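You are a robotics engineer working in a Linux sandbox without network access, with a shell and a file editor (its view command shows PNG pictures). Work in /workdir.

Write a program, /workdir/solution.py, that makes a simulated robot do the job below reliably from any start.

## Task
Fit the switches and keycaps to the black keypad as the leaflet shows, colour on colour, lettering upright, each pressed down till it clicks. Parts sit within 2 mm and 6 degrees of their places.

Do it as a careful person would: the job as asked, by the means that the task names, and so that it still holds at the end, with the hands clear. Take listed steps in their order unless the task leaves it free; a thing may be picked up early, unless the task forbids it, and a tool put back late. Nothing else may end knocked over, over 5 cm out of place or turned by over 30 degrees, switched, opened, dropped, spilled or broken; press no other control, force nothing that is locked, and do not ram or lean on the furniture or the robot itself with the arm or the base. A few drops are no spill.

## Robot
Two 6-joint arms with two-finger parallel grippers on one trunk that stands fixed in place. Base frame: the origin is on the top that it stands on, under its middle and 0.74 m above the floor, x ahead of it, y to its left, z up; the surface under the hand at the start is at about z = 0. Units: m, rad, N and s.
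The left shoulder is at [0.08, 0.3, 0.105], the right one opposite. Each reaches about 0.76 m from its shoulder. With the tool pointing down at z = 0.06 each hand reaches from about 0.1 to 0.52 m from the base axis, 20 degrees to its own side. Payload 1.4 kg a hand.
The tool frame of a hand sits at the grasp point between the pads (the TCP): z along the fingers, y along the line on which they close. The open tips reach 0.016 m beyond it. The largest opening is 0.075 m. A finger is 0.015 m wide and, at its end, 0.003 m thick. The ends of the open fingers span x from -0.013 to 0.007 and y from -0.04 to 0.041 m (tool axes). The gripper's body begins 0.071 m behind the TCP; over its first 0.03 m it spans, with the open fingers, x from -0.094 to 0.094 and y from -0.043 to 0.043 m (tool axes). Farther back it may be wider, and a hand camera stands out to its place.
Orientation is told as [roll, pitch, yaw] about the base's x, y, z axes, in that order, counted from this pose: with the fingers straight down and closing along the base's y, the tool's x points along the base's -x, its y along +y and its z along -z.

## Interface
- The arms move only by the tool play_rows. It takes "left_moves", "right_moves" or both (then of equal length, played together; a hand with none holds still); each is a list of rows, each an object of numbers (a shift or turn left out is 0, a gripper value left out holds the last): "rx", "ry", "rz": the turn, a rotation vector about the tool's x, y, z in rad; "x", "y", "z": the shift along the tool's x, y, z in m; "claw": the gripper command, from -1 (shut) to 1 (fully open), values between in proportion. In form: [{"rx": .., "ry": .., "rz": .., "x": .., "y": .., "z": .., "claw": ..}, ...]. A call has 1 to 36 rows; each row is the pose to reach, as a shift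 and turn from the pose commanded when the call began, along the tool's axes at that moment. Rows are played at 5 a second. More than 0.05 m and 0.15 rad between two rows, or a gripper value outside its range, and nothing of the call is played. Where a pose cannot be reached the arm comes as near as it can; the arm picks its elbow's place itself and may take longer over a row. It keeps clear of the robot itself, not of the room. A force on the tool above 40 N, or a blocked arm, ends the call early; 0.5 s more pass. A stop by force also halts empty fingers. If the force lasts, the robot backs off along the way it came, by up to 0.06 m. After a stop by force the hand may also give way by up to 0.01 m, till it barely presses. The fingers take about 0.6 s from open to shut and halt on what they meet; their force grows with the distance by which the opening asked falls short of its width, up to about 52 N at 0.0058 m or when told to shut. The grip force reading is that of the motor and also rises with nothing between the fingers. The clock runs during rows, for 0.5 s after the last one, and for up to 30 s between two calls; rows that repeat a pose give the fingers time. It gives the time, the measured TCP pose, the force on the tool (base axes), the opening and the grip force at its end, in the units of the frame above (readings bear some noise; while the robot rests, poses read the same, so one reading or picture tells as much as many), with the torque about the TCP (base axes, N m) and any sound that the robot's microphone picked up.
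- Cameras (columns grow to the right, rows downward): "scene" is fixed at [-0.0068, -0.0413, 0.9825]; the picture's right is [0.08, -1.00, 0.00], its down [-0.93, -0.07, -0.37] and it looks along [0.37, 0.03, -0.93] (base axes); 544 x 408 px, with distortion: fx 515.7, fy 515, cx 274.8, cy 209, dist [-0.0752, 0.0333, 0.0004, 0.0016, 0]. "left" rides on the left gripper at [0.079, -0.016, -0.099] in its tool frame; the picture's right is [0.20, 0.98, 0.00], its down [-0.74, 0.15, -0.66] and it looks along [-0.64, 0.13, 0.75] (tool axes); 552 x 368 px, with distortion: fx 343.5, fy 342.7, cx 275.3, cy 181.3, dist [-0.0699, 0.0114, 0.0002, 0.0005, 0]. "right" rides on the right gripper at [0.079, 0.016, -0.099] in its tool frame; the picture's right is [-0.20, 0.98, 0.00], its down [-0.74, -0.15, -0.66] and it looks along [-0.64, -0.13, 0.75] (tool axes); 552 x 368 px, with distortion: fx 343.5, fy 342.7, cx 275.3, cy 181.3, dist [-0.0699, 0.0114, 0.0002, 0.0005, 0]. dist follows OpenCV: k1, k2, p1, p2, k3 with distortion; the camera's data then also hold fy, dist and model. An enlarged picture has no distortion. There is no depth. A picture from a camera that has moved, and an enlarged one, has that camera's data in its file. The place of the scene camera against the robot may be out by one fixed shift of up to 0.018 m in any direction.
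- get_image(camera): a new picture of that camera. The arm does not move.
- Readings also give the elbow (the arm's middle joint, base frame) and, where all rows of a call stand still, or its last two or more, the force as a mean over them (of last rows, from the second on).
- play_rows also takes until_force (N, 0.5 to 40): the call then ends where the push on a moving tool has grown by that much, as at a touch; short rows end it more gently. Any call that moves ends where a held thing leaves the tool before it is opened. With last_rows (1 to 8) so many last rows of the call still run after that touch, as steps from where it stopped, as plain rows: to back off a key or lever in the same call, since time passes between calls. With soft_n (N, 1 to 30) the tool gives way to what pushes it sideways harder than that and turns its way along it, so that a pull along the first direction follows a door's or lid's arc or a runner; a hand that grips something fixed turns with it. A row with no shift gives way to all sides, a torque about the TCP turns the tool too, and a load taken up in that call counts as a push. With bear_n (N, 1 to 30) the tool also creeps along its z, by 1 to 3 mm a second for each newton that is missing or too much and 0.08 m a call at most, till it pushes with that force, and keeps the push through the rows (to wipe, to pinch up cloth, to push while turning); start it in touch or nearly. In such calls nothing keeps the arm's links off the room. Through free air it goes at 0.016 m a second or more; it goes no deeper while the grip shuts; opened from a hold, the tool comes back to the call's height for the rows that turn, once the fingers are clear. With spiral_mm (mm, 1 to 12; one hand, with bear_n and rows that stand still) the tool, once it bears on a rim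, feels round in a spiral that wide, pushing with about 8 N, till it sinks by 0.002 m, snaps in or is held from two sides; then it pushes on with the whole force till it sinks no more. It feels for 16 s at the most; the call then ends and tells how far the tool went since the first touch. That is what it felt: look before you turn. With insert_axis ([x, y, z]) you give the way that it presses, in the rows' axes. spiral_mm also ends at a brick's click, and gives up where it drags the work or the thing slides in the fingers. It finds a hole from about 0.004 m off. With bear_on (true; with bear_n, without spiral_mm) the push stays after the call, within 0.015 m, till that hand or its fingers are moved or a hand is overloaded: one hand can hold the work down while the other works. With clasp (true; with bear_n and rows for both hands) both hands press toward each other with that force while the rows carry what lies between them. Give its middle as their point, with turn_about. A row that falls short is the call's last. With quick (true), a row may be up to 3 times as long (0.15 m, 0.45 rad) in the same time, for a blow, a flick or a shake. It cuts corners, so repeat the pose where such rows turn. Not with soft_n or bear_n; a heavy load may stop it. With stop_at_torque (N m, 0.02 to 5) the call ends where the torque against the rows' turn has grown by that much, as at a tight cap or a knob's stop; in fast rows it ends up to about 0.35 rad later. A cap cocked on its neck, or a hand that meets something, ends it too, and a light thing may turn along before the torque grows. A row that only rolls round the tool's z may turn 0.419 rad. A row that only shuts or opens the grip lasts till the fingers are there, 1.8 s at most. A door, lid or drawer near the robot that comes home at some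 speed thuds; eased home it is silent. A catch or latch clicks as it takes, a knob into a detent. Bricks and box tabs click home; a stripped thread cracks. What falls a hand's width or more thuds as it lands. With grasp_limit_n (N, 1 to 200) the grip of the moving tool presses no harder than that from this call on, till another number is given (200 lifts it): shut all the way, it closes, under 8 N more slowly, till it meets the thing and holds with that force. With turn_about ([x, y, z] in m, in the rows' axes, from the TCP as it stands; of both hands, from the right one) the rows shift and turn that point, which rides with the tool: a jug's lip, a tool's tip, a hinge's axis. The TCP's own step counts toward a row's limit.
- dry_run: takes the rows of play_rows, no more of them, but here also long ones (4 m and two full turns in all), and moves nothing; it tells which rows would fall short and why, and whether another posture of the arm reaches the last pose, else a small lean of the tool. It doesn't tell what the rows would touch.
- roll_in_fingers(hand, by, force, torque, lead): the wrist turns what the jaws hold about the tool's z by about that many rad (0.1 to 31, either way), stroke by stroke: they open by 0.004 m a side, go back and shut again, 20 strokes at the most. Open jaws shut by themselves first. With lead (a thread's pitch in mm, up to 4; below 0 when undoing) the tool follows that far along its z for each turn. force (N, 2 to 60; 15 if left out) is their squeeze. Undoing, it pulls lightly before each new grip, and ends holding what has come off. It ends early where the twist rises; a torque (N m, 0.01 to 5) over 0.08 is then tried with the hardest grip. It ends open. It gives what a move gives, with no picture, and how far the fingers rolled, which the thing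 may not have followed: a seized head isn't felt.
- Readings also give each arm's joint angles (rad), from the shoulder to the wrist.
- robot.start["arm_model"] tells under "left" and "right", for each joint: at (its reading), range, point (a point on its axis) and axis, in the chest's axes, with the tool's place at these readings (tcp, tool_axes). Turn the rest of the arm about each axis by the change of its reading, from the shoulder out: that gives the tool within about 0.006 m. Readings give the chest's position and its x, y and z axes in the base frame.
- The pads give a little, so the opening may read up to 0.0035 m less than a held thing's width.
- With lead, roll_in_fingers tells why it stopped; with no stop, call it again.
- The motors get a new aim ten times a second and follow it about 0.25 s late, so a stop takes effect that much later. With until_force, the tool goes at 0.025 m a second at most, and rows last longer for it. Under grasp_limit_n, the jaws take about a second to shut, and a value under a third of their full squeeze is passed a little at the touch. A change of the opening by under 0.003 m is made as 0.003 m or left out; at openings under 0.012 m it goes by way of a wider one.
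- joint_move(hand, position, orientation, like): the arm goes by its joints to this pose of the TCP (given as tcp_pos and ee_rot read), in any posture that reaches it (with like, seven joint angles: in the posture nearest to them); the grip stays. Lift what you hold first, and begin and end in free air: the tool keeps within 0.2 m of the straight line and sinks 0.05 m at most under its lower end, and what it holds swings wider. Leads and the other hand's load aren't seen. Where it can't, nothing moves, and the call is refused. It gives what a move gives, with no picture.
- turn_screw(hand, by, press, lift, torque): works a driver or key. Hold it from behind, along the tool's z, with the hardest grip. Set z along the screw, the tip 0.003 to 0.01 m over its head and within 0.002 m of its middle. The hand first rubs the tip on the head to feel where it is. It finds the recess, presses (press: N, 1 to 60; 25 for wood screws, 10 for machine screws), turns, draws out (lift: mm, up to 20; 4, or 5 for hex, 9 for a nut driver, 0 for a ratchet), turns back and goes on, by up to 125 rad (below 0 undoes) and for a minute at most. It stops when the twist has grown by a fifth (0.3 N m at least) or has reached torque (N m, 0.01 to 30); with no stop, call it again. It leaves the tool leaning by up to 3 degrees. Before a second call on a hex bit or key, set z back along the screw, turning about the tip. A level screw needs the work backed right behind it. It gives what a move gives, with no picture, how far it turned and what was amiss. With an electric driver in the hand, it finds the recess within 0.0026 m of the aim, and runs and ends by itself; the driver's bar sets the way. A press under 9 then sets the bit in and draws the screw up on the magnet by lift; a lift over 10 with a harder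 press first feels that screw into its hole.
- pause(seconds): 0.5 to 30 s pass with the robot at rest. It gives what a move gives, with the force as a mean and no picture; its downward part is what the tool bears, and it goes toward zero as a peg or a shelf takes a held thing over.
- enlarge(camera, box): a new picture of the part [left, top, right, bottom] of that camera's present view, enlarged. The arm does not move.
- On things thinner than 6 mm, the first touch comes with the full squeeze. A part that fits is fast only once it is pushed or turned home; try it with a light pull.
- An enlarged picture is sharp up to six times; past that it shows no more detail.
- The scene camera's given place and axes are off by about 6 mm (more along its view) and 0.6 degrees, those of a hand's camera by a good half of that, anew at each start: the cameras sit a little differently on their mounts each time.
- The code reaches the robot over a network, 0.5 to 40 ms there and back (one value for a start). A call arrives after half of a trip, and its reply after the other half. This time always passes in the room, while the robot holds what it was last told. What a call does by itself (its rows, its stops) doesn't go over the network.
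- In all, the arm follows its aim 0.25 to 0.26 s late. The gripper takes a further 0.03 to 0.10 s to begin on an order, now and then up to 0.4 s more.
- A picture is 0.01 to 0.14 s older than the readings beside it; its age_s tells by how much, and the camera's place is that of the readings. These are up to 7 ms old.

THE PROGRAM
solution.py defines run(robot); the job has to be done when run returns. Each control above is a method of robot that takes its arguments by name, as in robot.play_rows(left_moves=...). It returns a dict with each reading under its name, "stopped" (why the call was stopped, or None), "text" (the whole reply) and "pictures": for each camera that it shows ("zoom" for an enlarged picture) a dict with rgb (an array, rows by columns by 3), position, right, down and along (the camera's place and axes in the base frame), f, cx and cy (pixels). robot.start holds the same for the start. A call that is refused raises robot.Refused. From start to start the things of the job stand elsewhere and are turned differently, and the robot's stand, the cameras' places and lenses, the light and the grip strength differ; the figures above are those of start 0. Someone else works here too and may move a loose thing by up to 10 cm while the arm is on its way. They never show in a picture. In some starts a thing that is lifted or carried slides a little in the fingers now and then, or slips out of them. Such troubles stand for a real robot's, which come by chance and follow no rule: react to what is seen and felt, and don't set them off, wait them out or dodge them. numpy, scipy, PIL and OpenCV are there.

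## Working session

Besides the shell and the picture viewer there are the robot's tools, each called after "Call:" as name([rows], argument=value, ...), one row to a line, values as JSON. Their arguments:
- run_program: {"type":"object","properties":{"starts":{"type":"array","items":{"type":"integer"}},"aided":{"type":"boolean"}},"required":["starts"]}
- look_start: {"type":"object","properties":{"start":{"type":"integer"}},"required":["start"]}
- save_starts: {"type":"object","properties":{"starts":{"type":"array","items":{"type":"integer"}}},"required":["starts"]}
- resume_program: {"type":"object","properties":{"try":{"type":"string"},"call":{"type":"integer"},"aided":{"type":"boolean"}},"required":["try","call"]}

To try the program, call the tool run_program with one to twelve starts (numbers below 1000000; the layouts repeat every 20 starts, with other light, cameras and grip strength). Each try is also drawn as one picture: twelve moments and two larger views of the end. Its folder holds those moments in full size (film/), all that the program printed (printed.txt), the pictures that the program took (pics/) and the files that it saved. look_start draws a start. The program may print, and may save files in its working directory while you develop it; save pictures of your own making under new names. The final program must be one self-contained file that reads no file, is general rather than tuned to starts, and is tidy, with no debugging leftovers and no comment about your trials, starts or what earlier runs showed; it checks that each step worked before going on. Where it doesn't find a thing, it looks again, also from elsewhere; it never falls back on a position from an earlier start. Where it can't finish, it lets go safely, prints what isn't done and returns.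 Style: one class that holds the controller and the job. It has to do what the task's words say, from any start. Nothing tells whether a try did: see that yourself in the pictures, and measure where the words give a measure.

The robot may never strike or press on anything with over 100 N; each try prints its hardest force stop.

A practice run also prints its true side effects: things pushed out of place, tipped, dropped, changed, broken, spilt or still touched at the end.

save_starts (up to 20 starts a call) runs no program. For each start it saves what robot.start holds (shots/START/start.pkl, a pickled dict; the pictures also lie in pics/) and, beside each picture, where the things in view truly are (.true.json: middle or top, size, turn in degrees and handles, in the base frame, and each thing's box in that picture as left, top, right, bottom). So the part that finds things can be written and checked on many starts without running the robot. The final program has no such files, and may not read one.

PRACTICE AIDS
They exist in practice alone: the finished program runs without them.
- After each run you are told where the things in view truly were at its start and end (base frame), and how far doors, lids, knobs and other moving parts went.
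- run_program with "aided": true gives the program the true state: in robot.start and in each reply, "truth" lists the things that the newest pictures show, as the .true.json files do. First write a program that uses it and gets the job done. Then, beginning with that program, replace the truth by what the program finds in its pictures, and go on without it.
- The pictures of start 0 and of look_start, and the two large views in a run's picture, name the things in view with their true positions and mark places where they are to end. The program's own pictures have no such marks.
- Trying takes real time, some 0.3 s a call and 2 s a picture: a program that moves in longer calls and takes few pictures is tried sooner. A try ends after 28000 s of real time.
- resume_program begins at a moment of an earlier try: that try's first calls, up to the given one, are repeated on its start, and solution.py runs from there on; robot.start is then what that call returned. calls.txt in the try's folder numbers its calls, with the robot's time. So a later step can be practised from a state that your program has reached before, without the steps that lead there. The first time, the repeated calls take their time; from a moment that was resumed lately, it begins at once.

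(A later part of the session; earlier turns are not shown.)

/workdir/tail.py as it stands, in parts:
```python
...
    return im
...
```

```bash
        result = find_keypad(picture, self.board + CASE_HEIGHT)
        if result.score < 0.5:
            return False
        self.views.append((arm, self.joints(arm), arm.camera @ inv(picture.pose) @ result.pose))
        self.sockets = dict(zip(result.colours, SOCKETS * MM))
        self.calibrate(result.pose)
        return True

    def calibrate(self, keypad):
        """Chooses joint offsets, hand poses and a level keypad that agree with all views of it."""
        def misfit(values):
            self.keypad = frame(values[24:27], values[27] * Z)
            errors = [values[:12] / 0.03, values[12:24] / np.tile(np.repeat([0.0015, 0.008], 3), 2),
                      [(values[26] - 0.024) / 0.002]]
            for k, arm in enumerate(self.arms):
                arm.offsets = values[6 * k:6 * k + 6]
                arm.tips = TIPS @ frame(*values[12 + 6 * k:18 + 6 * k].reshape(2, 3))
                views = [view[1:] for view in self.views if view[0] is arm]
                if views:
                    joints, seen = map(np.array, zip(*views))
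                    errors.append(offset(self.hand(arm, joints) @ seen, self.keypad) / np.repeat([0.0008, 0.006], 3))
            return np.concatenate([np.ravel(error) for error in errors])

        guess = np.r_[np.zeros(24), keypad[:3, 3], np.arctan2(keypad[1, 0], keypad[0, 0])]
        rough = least_squares(misfit, guess, x_scale=0.01, max_nfev=6).x
        misfit(least_squares(misfit, rough, x_scale=0.01, loss='soft_l1', f_scale=2, max_nfev=8).x)
        self.board = self.keypad[2, 3] - CASE_HEIGHT

    def search_keypad(self):
        for yaw, x in ((0, 0.31), (40, 0.34), (-40, 0.28)):
            for y in (-0.13, -0.22, -0.04, -0.31, 0.05, -0.4, 0.14, 0.23):
                point = np.array([x, y, self.board])
                arm = self.nearer_arm(point)
                if self.look_at(arm, point, 0.27, yaw) and self.sight_keypad(arm, self.picture(arm, point, 0.28)):
                    return
        raise RuntimeError('the keypad was not found')

    def calibrate_arm(self, arm):
        """Looks at the keypad from postures that differ as much as they can."""
        point = apply(self.keypad, X * SOCKETS[2] * MM)
        choices = np.empty((0, 6))
        for distance in (0.19, 0.24, 0.3, 0.36, 0.42):
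            if len(choices) < 30:
                choices = np.vstack([choices, self.viewpoints(arm, point, distance)[0]])
        chosen = [self.joints(arm)]
        for _ in range(8):
            gaps = norm((choices[:, None] - chosen) * (2, 2, 2, 1.5, 1.5, 1), axis=2).min(1)
            chosen.append(choices[gaps.argmax()])
        for joints in sorted(chosen[1:], key=lambda joints: joints[5]):
            self.travel(arm, joints)
            point = apply(self.keypad, X * SOCKETS[2] * MM)
            for width in (0.15, 0.24):
                if self.sight_keypad(arm, self.picture(arm, point, width)):
                    break

    def on_board(self, place):
        x, y, _ = apply(inv(self.keypad), place)
        return abs(x) < 0.5 and -0.2 < y < 0.18

    def on_keypad(self, place, margin=0.0):
        return (abs(apply(inv(self.keypad), place)[:2]) < np.array([0.072, 0.032]) + margin).all()

    def examine(self, arm, colour, place):
        """Takes a close picture of a coloured thing and notes which part it is and how it lies."""
        picture = self.picture(arm, place, 0.055)
        near = [blob for blob in blobs(picture, colour_mask(picture, colour), place[2])
                if blob.area > 30 and norm(np.cross(blob.place - place, rays(picture, blob.pixel))) < 0.018]
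        if not near:
            return None
        blob = max(near, key=lambda blob: blob.area)
        loose = {part.kind: part for part in self.parts
                 if part.colour == colour and not part.seated and part is not arm.part}
        results = [recognise(picture, blob, kind, colour) for kind in KINDS]
        result = max(results, key=lambda result: result.score)
        if result.score < 0.4 or result.kind not in loose:
            return None
        part, pose = loose[result.kind], result.pose
        lettered = read_letter(picture, pose, colour) if part.kind == 'cap' and tilt(pose) < 45 else None
        part.lettered = lettered is not None
        if part.lettered:
            part.pose = fit(picture, CAP + LETTER, lettered, colour).pose
        else:
            part.pose = min(pose @ turned(Z, [0, 90, 180, 270]), key=lambda pose: pose[2, 0])
        return part

    def scan(self, arm):
        """Examines whatever coloured thing the camera shows on the board that is not yet known."""
        picture = self.picture(arm)
        for colour in HUES:
            for blob in blobs(picture, colour_mask(picture, colour), self.board + 0.008):
                known = any(part.colour == colour and part.pose is not None
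                            and norm(part.pose[:2, 3] - blob.place[:2]) < 0.02 for part in self.parts)
                if (not known and not blob.cut and 40 < blob.area < 700 and self.on_board(blob.place)
                        and not self.on_keypad(blob.place, 0.01)):
                    self.examine(arm, colour, blob.place)
        return picture

    def find_nests(self, arm, picture):
        """Notes the dark square frames on the board, which the fingers have to avoid."""
        ground = cv2.morphologyEx(cv2.blur(picture.value, (3, 3)), cv2.MORPH_CLOSE, np.ones((51, 51), np.uint8))
        dark = cv2.morphologyEx(np.uint8(picture.value < 0.8 * ground), cv2.MORPH_OPEN, np.ones((2, 2), np.uint8))
        for blob in blobs(picture, dark, self.board + 0.005):
            if (not blob.cut and 220 < blob.area < 1300 and self.on_board(blob.place) and not self.on_keypad(blob.place)
                    and all(norm(nest[:2, 3] - blob.place[:2]) > 0.02 for nest in self.nests)):
                guess = frame(blob.place - 0.005 * Z - self.keypad[:3, 3]) @ self.keypad
                result = fit(self.picture(arm, blob.place, 0.06), NEST, guess, search=0.009, firmness=300)
                if result.score > 0.45:
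                    self.nests.append(result.pose)

    def survey(self, yaw=0):
        for x in np.linspace(-0.39, 0.39, 7):
            point = apply(self.keypad, (x, -0.01, -CASE_HEIGHT))
            arm = self.nearer_arm(point)
            if self.look_at(arm, point, 0.3, yaw):
                self.find_nests(arm, self.scan(arm))

    def prepare(self):
        for arm in self.arms:
            self.hold_still(arm)
            outward = np.sign(arm.points[0, 1])
            arm.park = self.posture(arm, frame((0.23, 0.37 * outward, 0.15)) @ turned(Z, 15 * outward) @ DOWN)
            self.find_camera(arm)
        self.search_keypad()
        for arm in self.arms:
            self.calibrate_arm(arm)
        self.survey()
E
python3 - <<'E'
import re
s=open('/workdir/core.py').read()
a=s.index("        lift = gaussian_filter1d(maximum_filter1d(lifts"); b=s.index("        path = np.vstack([start, path + lift, goal])")
s=s[:a]+"        lift = gaussian_filter1d(maximum_filter1d(clear.argmax(1) * 1.0, 9), 2)[:, None] * lifts[1]\n"+s[b:]
open('/workdir/core.py','w').write(s)
E
cat > tail.py <<'E'


# ================= dev only =================
import pickle, time, os, traceback
np.set_printoptions(precision=2, suppress=True, linewidth=170)
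LOG, FITS = [], []
def overlay(picture, shape, pose, hiding=None):
    im = np.clip(picture.rgb[..., ::-1], 0, 255).astype(np.uint8).copy()
    pts = contour(picture, shape, pose, picture.hand if hiding is None else hiding)[0]
    for u in project(picture, pose, pts): cv2.circle(im, tuple(int(v) for v in u * 16), 10, (255, 0, 255), -1, shift=4)
    return im
def ypr(T): return np.r_[T[:3, 3] * 1e3, tilt(T), np.degrees(np.arctan2(T[1, 0], T[0, 0])) if tilt(T) < 8 else np.degrees(np.arctan2(T[1, 2], T[0, 2]))]
def mmdeg(e): return np.r_[e[:3] * 1e3, np.degrees(e[3:])]
_fit = fit
def fit(picture, shape, pose, colour=None, **k):
    r = _fit(picture, shape, pose, colour, **k)
    FITS.append((picture.n, shape, pose, colour, k, r)); return r
PICS = {}
class Dev(KeypadJob):
    def call(self, control, **a):
        r = super().call(control, **a)
        LOG.append(dict(name=control, args=a, reply={k: v for k, v in r.items() if k != 'pictures'}, cmd=[None if x.command is None else x.command.copy() for x in self.arms]))
        extra = [l for l in r['text'].split('\n') if l and not l.startswith(('time_s', 'left', 'right', 'chest')) and control != 'enlarge']
        if extra or r.get('stopped'): print('  #%d' % len(LOG), control, r.get('stopped'), extra)
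        return r
    def picture(self, arm, point=None, width=None):
        p = super().picture(arm, point, width); p.n = len(LOG); p.side = arm.side; p.q = self.joints(arm)
        PICS[p.n] = Record(**{**vars(p), 'rgb': np.clip(p.rgb, 0, 255).astype(np.uint8), 'value': None}); return p
    def dump(self):
        pickle.dump(dict(log=LOG, fits=FITS, pics=PICS, state=self.state()), open('log.pkl', 'wb'))
    def state(self): return {k: v for k, v in vars(self).items() if k not in ('robot', 'readings')}
    def report(self):
        for a in self.arms:
            e = np.array([mmdeg(offset(self.hand(a, q) @ s, self.keypad)) for b, q, s in self.views if b is a])
            print(a.side, 'views', len(e), 'rms', np.sqrt((e ** 2).mean(0)), 'off', np.degrees(a.offsets), 'tips', mmdeg(offset(inv(TIPS) @ a.tips, np.eye(4))), 'slack', a.slack * 1e3, 'sag', a.sag * 1e3)
        print('keypad', ypr(self.keypad), list(self.sockets))
        print('nests', [apply(inv(self.keypad), n[:3, 3]).round(4).tolist() for n in self.nests])
        for p in self.parts: print(p.name, None if p.pose is None else ypr(p.pose), p.lettered)
E
cat > e6.py <<'E'
def run(robot):
    job = Dev(robot); t = time.time()
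    try:
        job.prepare(); job.report()
    except Exception: traceback.print_exc(file=__import__('sys').stdout)
    finally: job.dump(); print('real', time.time() - t, 'cpu', time.process_time())
E
cat core.py tail.py e6.py > solution.py
export OMP_NUM_THREADS=1 OPENBLAS_NUM_THREADS=1; python3 - <<'E'
import time; t=time.time()
exec(open('/workdir/solution.py').read()); print('import',time.time()-t,len(FINGER_WIRE))
st=pickle.load(open('/workdir/shots/5/start.pkl','rb'))
job=Dev(Record(start=st)); rng=np.random.default_rng(0)
for arm in job.arms:
    q=arm.home+rng.uniform(-.6,.6,(1000,6)); q[:,5]*=3
    T=forward(arm,q); q2=inverse(arm,T); print(np.nanmax(abs(q2-q),0)*1e3, np.isnan(q2).mean(), job.joints(arm), len(job.hand_points(arm,.02)))
E
```

```text
import 0.45041775703430176 216
[0.3  0.2  0.39 0.21 0.23 0.23] 0.0 [0.01 0.44 1.28 1.43 1.56 0.02] 572
[1200.05    0.32    0.65    0.33    0.2     0.15] 0.0 [0.01 0.43 1.33 1.38 1.56 0.01] 572
```

Call:
run_program(starts=[5])

```text
start 5: the program ran to its end; ended at 108 s after 42 calls; force stops 0; side effects: none; picture: runs/013_start5/film.png
truly, at the start (base frame, m): red key switch middle [0.36, -0.028, 0.013], turned -166.0 degrees; red keycap middle [0.43, -0.096, 0.012], turned -49.0 degrees; yellow key switch middle [0.358, 0.111, 0.014], turned -2.0 degrees; yellow keycap middle [0.443, -0.306, 0.012], turned -73.0 degrees; green key switch middle [0.349, 0.028, 0.013], turned 168.0 degrees; green keycap middle [0.409, -0.143, 0.012], turned 113.0 degrees; blue key switch middle [0.44, 0.064, 0.013], turned 108.0 degrees; blue keycap middle [0.371, -0.318, 0.012], turned 131.0 degrees; orange key switch middle [0.319, -0.021, 0.013], turned -172.0 degrees; orange keycap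 middle [0.333, -0.467, 0.012], turned 36.0 degrees; keypad case middle [0.345, -0.13, 0.022], turned -90.0 degrees; grey job board middle [0.355, -0.13, 0.008], turned -90.0 degrees; keypad leaflet middle [0.63, -0.127, 0.133], turned -89.0 degrees
truly, at the end (base frame, m): red key switch middle [0.36, -0.028, 0.013], turned -166.0 degrees; red keycap middle [0.43, -0.096, 0.012], turned -49.0 degrees; yellow keycap middle [0.443, -0.306, 0.012], turned -73.0 degrees; green key switch middle [0.349, 0.028, 0.013], turned 168.0 degrees; green keycap middle [0.409, -0.143, 0.012], turned 113.0 degrees; blue key switch middle [0.44, 0.064, 0.013], turned 108.0 degrees; blue keycap middle [0.371, -0.318, 0.012], turned 131.0 degrees; orange key switch middle [0.319, -0.021, 0.013], turned -172.0 degrees; orange keycap middle [0.333, -0.467, 0.012], turned 36.0 degrees; keypad case middle [0.345, -0.13, 0.022], turned -90.0 degrees; grey job board middle [0.355, -0.13, 0.008], turned -90.0 degrees; keypad leaflet middle [0.63, -0.127, 0.133], turned -89.0 degrees
  #41 play_rows stopped in row 16 (left hand): the arm was blocked (forearm on something outside); the commanded pose is now the measured one ['the left forearm leant on something, up to 13 N', 'stops so far: 1', 'stopped in row 16 (left hand): the arm was blocked (forearm on something outside); the commanded pose is now the measured one']
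  #42 joint_move None ['stops so far: 1']
Traceback (most recent call last):
  File "solution.py", line 848, in run
    job.prepare(); job.report()
    ~~~~~~~~~~~^^
  File "solution.py", line 805, in prepare
    self.calibrate_arm(arm)
    ~~~~~~~~~~~~~~~~~~^^^^^
  File "solution.py", line 730, in calibrate_arm
    self.travel(arm, joints)
    ~~~~~~~~~~~^^^^^^^^^^^^^
  File "solution.py", line 598, in travel
    self.move_over(arm, goal)
    ~~~~~~~~~~~~~~^^^^^^^^^^^
  File "solution.py", line 620, in move_over
    self.follow(arm, np.transpose([np.interp(marks, length, column) for column in path.T]))
    ~~~~~~~~~~~^^^^^^^^^^^^^^^^^^^^^^^^^^^^^^^^^^^^^^^^^^^^^^^^^^^^^^^^^^^^^^^^^^^^^^^^^^^^
  File "solution.py", line 538, in follow
    self.play(arm, np.vstack([start + arm.sag + way[0] * arm.slack, path + arm.sag + way * arm.slack]))
    ~~~~~~~~~^^^^^^^^^^^^^^^^^^^^^^^^^^^^^^^^^^^^^^^^^^^^^^^^^^^^^^^^^^^^^^^^^^^^^^^^^^^^^^^^^^^^^^^^^^
  File "solution.py", line 530, in play
    raise RuntimeError(f'the {arm.side} arm was stopped: {reply["stopped"]}')
RuntimeError: the left arm was stopped: stopped in row 16 (left hand): the arm was blocked (forearm on something outside); the commanded pose is now the measured one
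real 75.28424644470215 cpu 5.415420753
```

View /workdir/runs/013_start5/film.png

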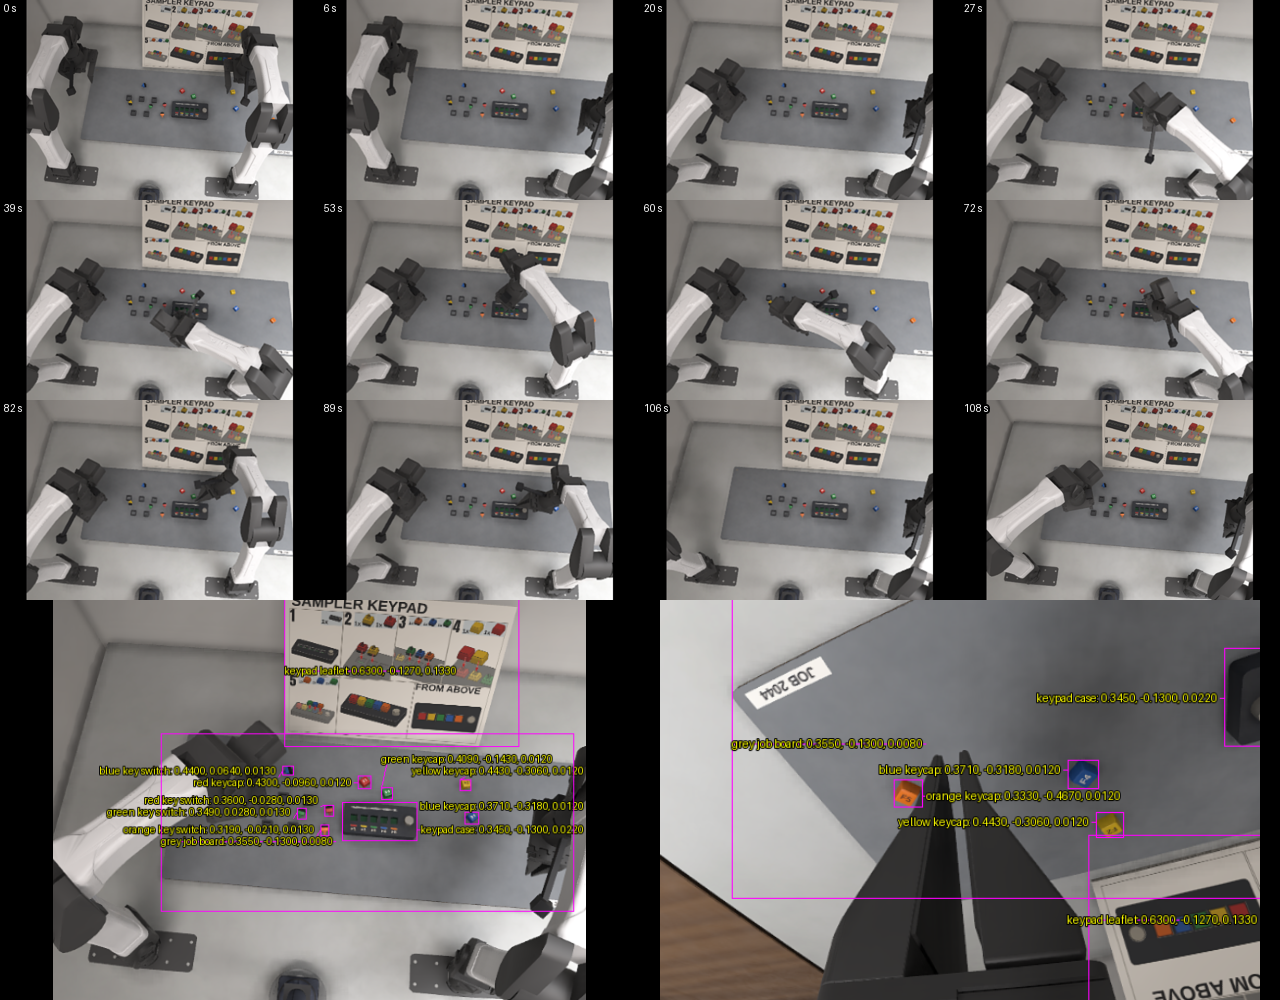

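```bash
cd /workdir && cat > ld.py <<'E'
import os; os.environ['OMP_NUM_THREADS']='1'; os.environ['OPENBLAS_NUM_THREADS']='1'
exec(open('/workdir/core.py').read()+open('/workdir/tail.py').read())
import glob,sys,json
def load(d):
    D=pickle.load(open(glob.glob('/workdir/runs/%s*/log.pkl'%d)[0],'rb'))
    for p in D['pics'].values(): p.rgb=p.rgb.astype(np.float32); p.value=p.rgb.max(2)
    return D
def sheet(ims,name='a',cols=4,sc=0.75):
    ims=[cv2.resize(cv2.resize(i,(552,368)),None,fx=sc,fy=sc,interpolation=cv2.INTER_AREA) for i in ims]
    while len(ims)%cols: ims.append(ims[0]*0)
    cv2.imwrite('/workdir/v/%s.png'%name,np.vstack([np.hstack(ims[i:i+cols]) for i in range(0,len(ims),cols)]))
def label(im,t): cv2.putText(im,t,(4,20),0,0.7,(0,255,255),2); return im
def best(D,ns=None):
    out=[]
    for n,p in D['pics'].items():
        if ns is not None and n not in ns: continue
        fs=[f for f in D['fits'] if f[0]==n]
        if fs:
            f=max(fs,key=lambda f:f[5].score*(0.5 if len(f[1])==5 else 1)); out.append(label(overlay(p,f[1],f[5].pose,f[4].get('hiding')),'%d %.2f'%(n,f[5].score)))
        else: out.append(label(p.rgb[...,::-1].astype(np.uint8).copy(),str(n)))
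    return out
E
python3 - <<'E'
exec(open('ld.py').read())
D=load('013'); sheet(best(D)[:16])
for e in D['log'][-8:]: print(e['name'],{k:v for k,v in e['reply'].items() if k in('left_tcp_pos','left_ee_rot','left_joint angles','left_elbow')})
E
```

```text
enlarge {}
enlarge {}
play_rows {'left_tcp_pos': [0.2321, 0.2335, 0.1661], 'left_ee_rot': [-0.002, 0.0, -0.498], 'left_joint angles': [0.391, -0.155, 0.0, 1.806, 1.491, 1.569, -0.106], 'left_elbow': [0.0409, 0.3081, 0.3661]}
play_rows {'left_tcp_pos': [0.232, 0.2333, 0.1661], 'left_ee_rot': [-0.002, 0.0, -0.498], 'left_joint angles': [0.393, -0.155, 0.0, 1.806, 1.491, 1.569, -0.105], 'left_elbow': [0.0409, 0.3081, 0.3661]}
enlarge {}
play_rows {'left_tcp_pos': [0.2319, 0.2332, 0.1661], 'left_ee_rot': [-0.002, 0.0, -0.498], 'left_joint angles': [0.393, -0.155, 0.0, 1.806, 1.491, 1.569, -0.105], 'left_elbow': [0.0409, 0.3081, 0.3661]}
play_rows {'left_tcp_pos': [0.2429, 0.4916, 0.154], 'left_ee_rot': [0.128, 0.056, 0.017], 'left_joint angles': [-0.628, 0.07, 0.0, 1.653, 1.391, 1.707, -0.616], 'left_elbow': [0.0908, 0.3232, 0.3679]}
joint_move {'left_tcp_pos': [0.2959, 0.1781, 0.1537], 'left_ee_rot': [0.122, 0.033, -1.265], 'left_joint angles': [0.648, 0.059, 0.0, 1.663, 1.375, 1.688, -0.623], 'left_elbow': [0.0881, 0.278, 0.369]}
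```

View /workdir/v/a.png

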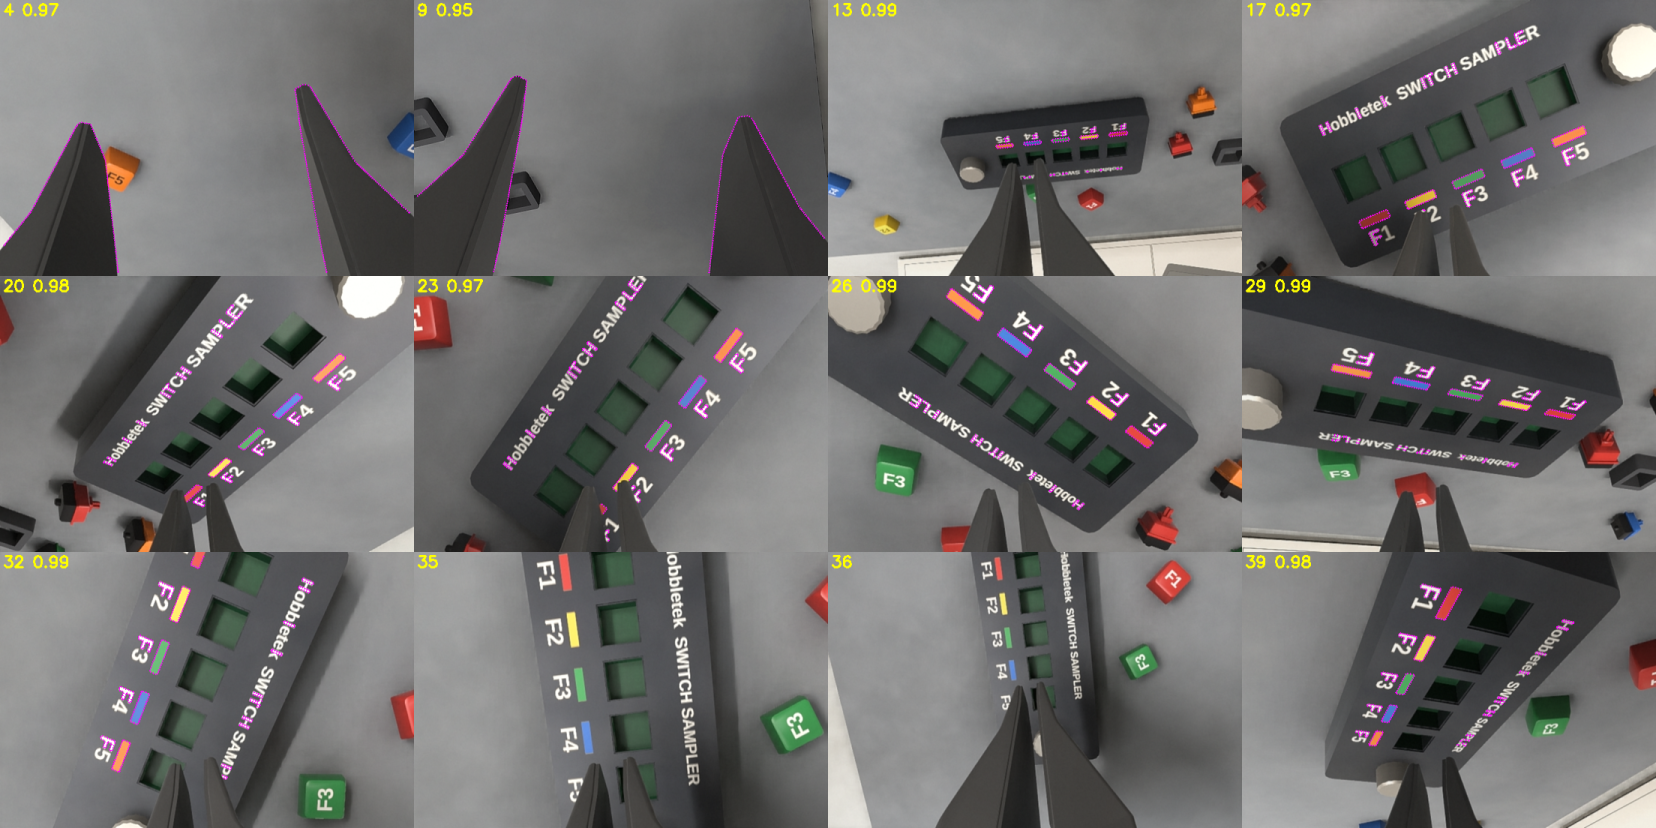

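```bash
cd /workdir && python3 - <<'E'
exec(open('ld.py').read())
st=pickle.load(open('shots/5/start.pkl','rb')); m=st['arm_model']['left']
print(np.array(m['axis'])); print(m['range'])
sheet([label(cv2.imread(f'shots/{s}/pics/000_scene.png'),str(s)) for s in range(20)],cols=5,sc=0.65)
E
```

```text
[[ 0.    0.   -1.  ]
 [ 0.01  1.    0.  ]
 [ 0.    0.    0.  ]
 [ 0.01  1.    0.  ]
 [ 0.01  1.    0.  ]
 [ 1.   -0.01 -0.  ]
 [ 0.    0.01  1.  ]]
[[-2.58309, 3.01942], [-1.53589, 2.05949], [0.0, 0.0], [0.03491, 3.05433], [-1.53589, 1.53589], [0.03491, 3.10669], [-2.05949, 2.05949]]
```

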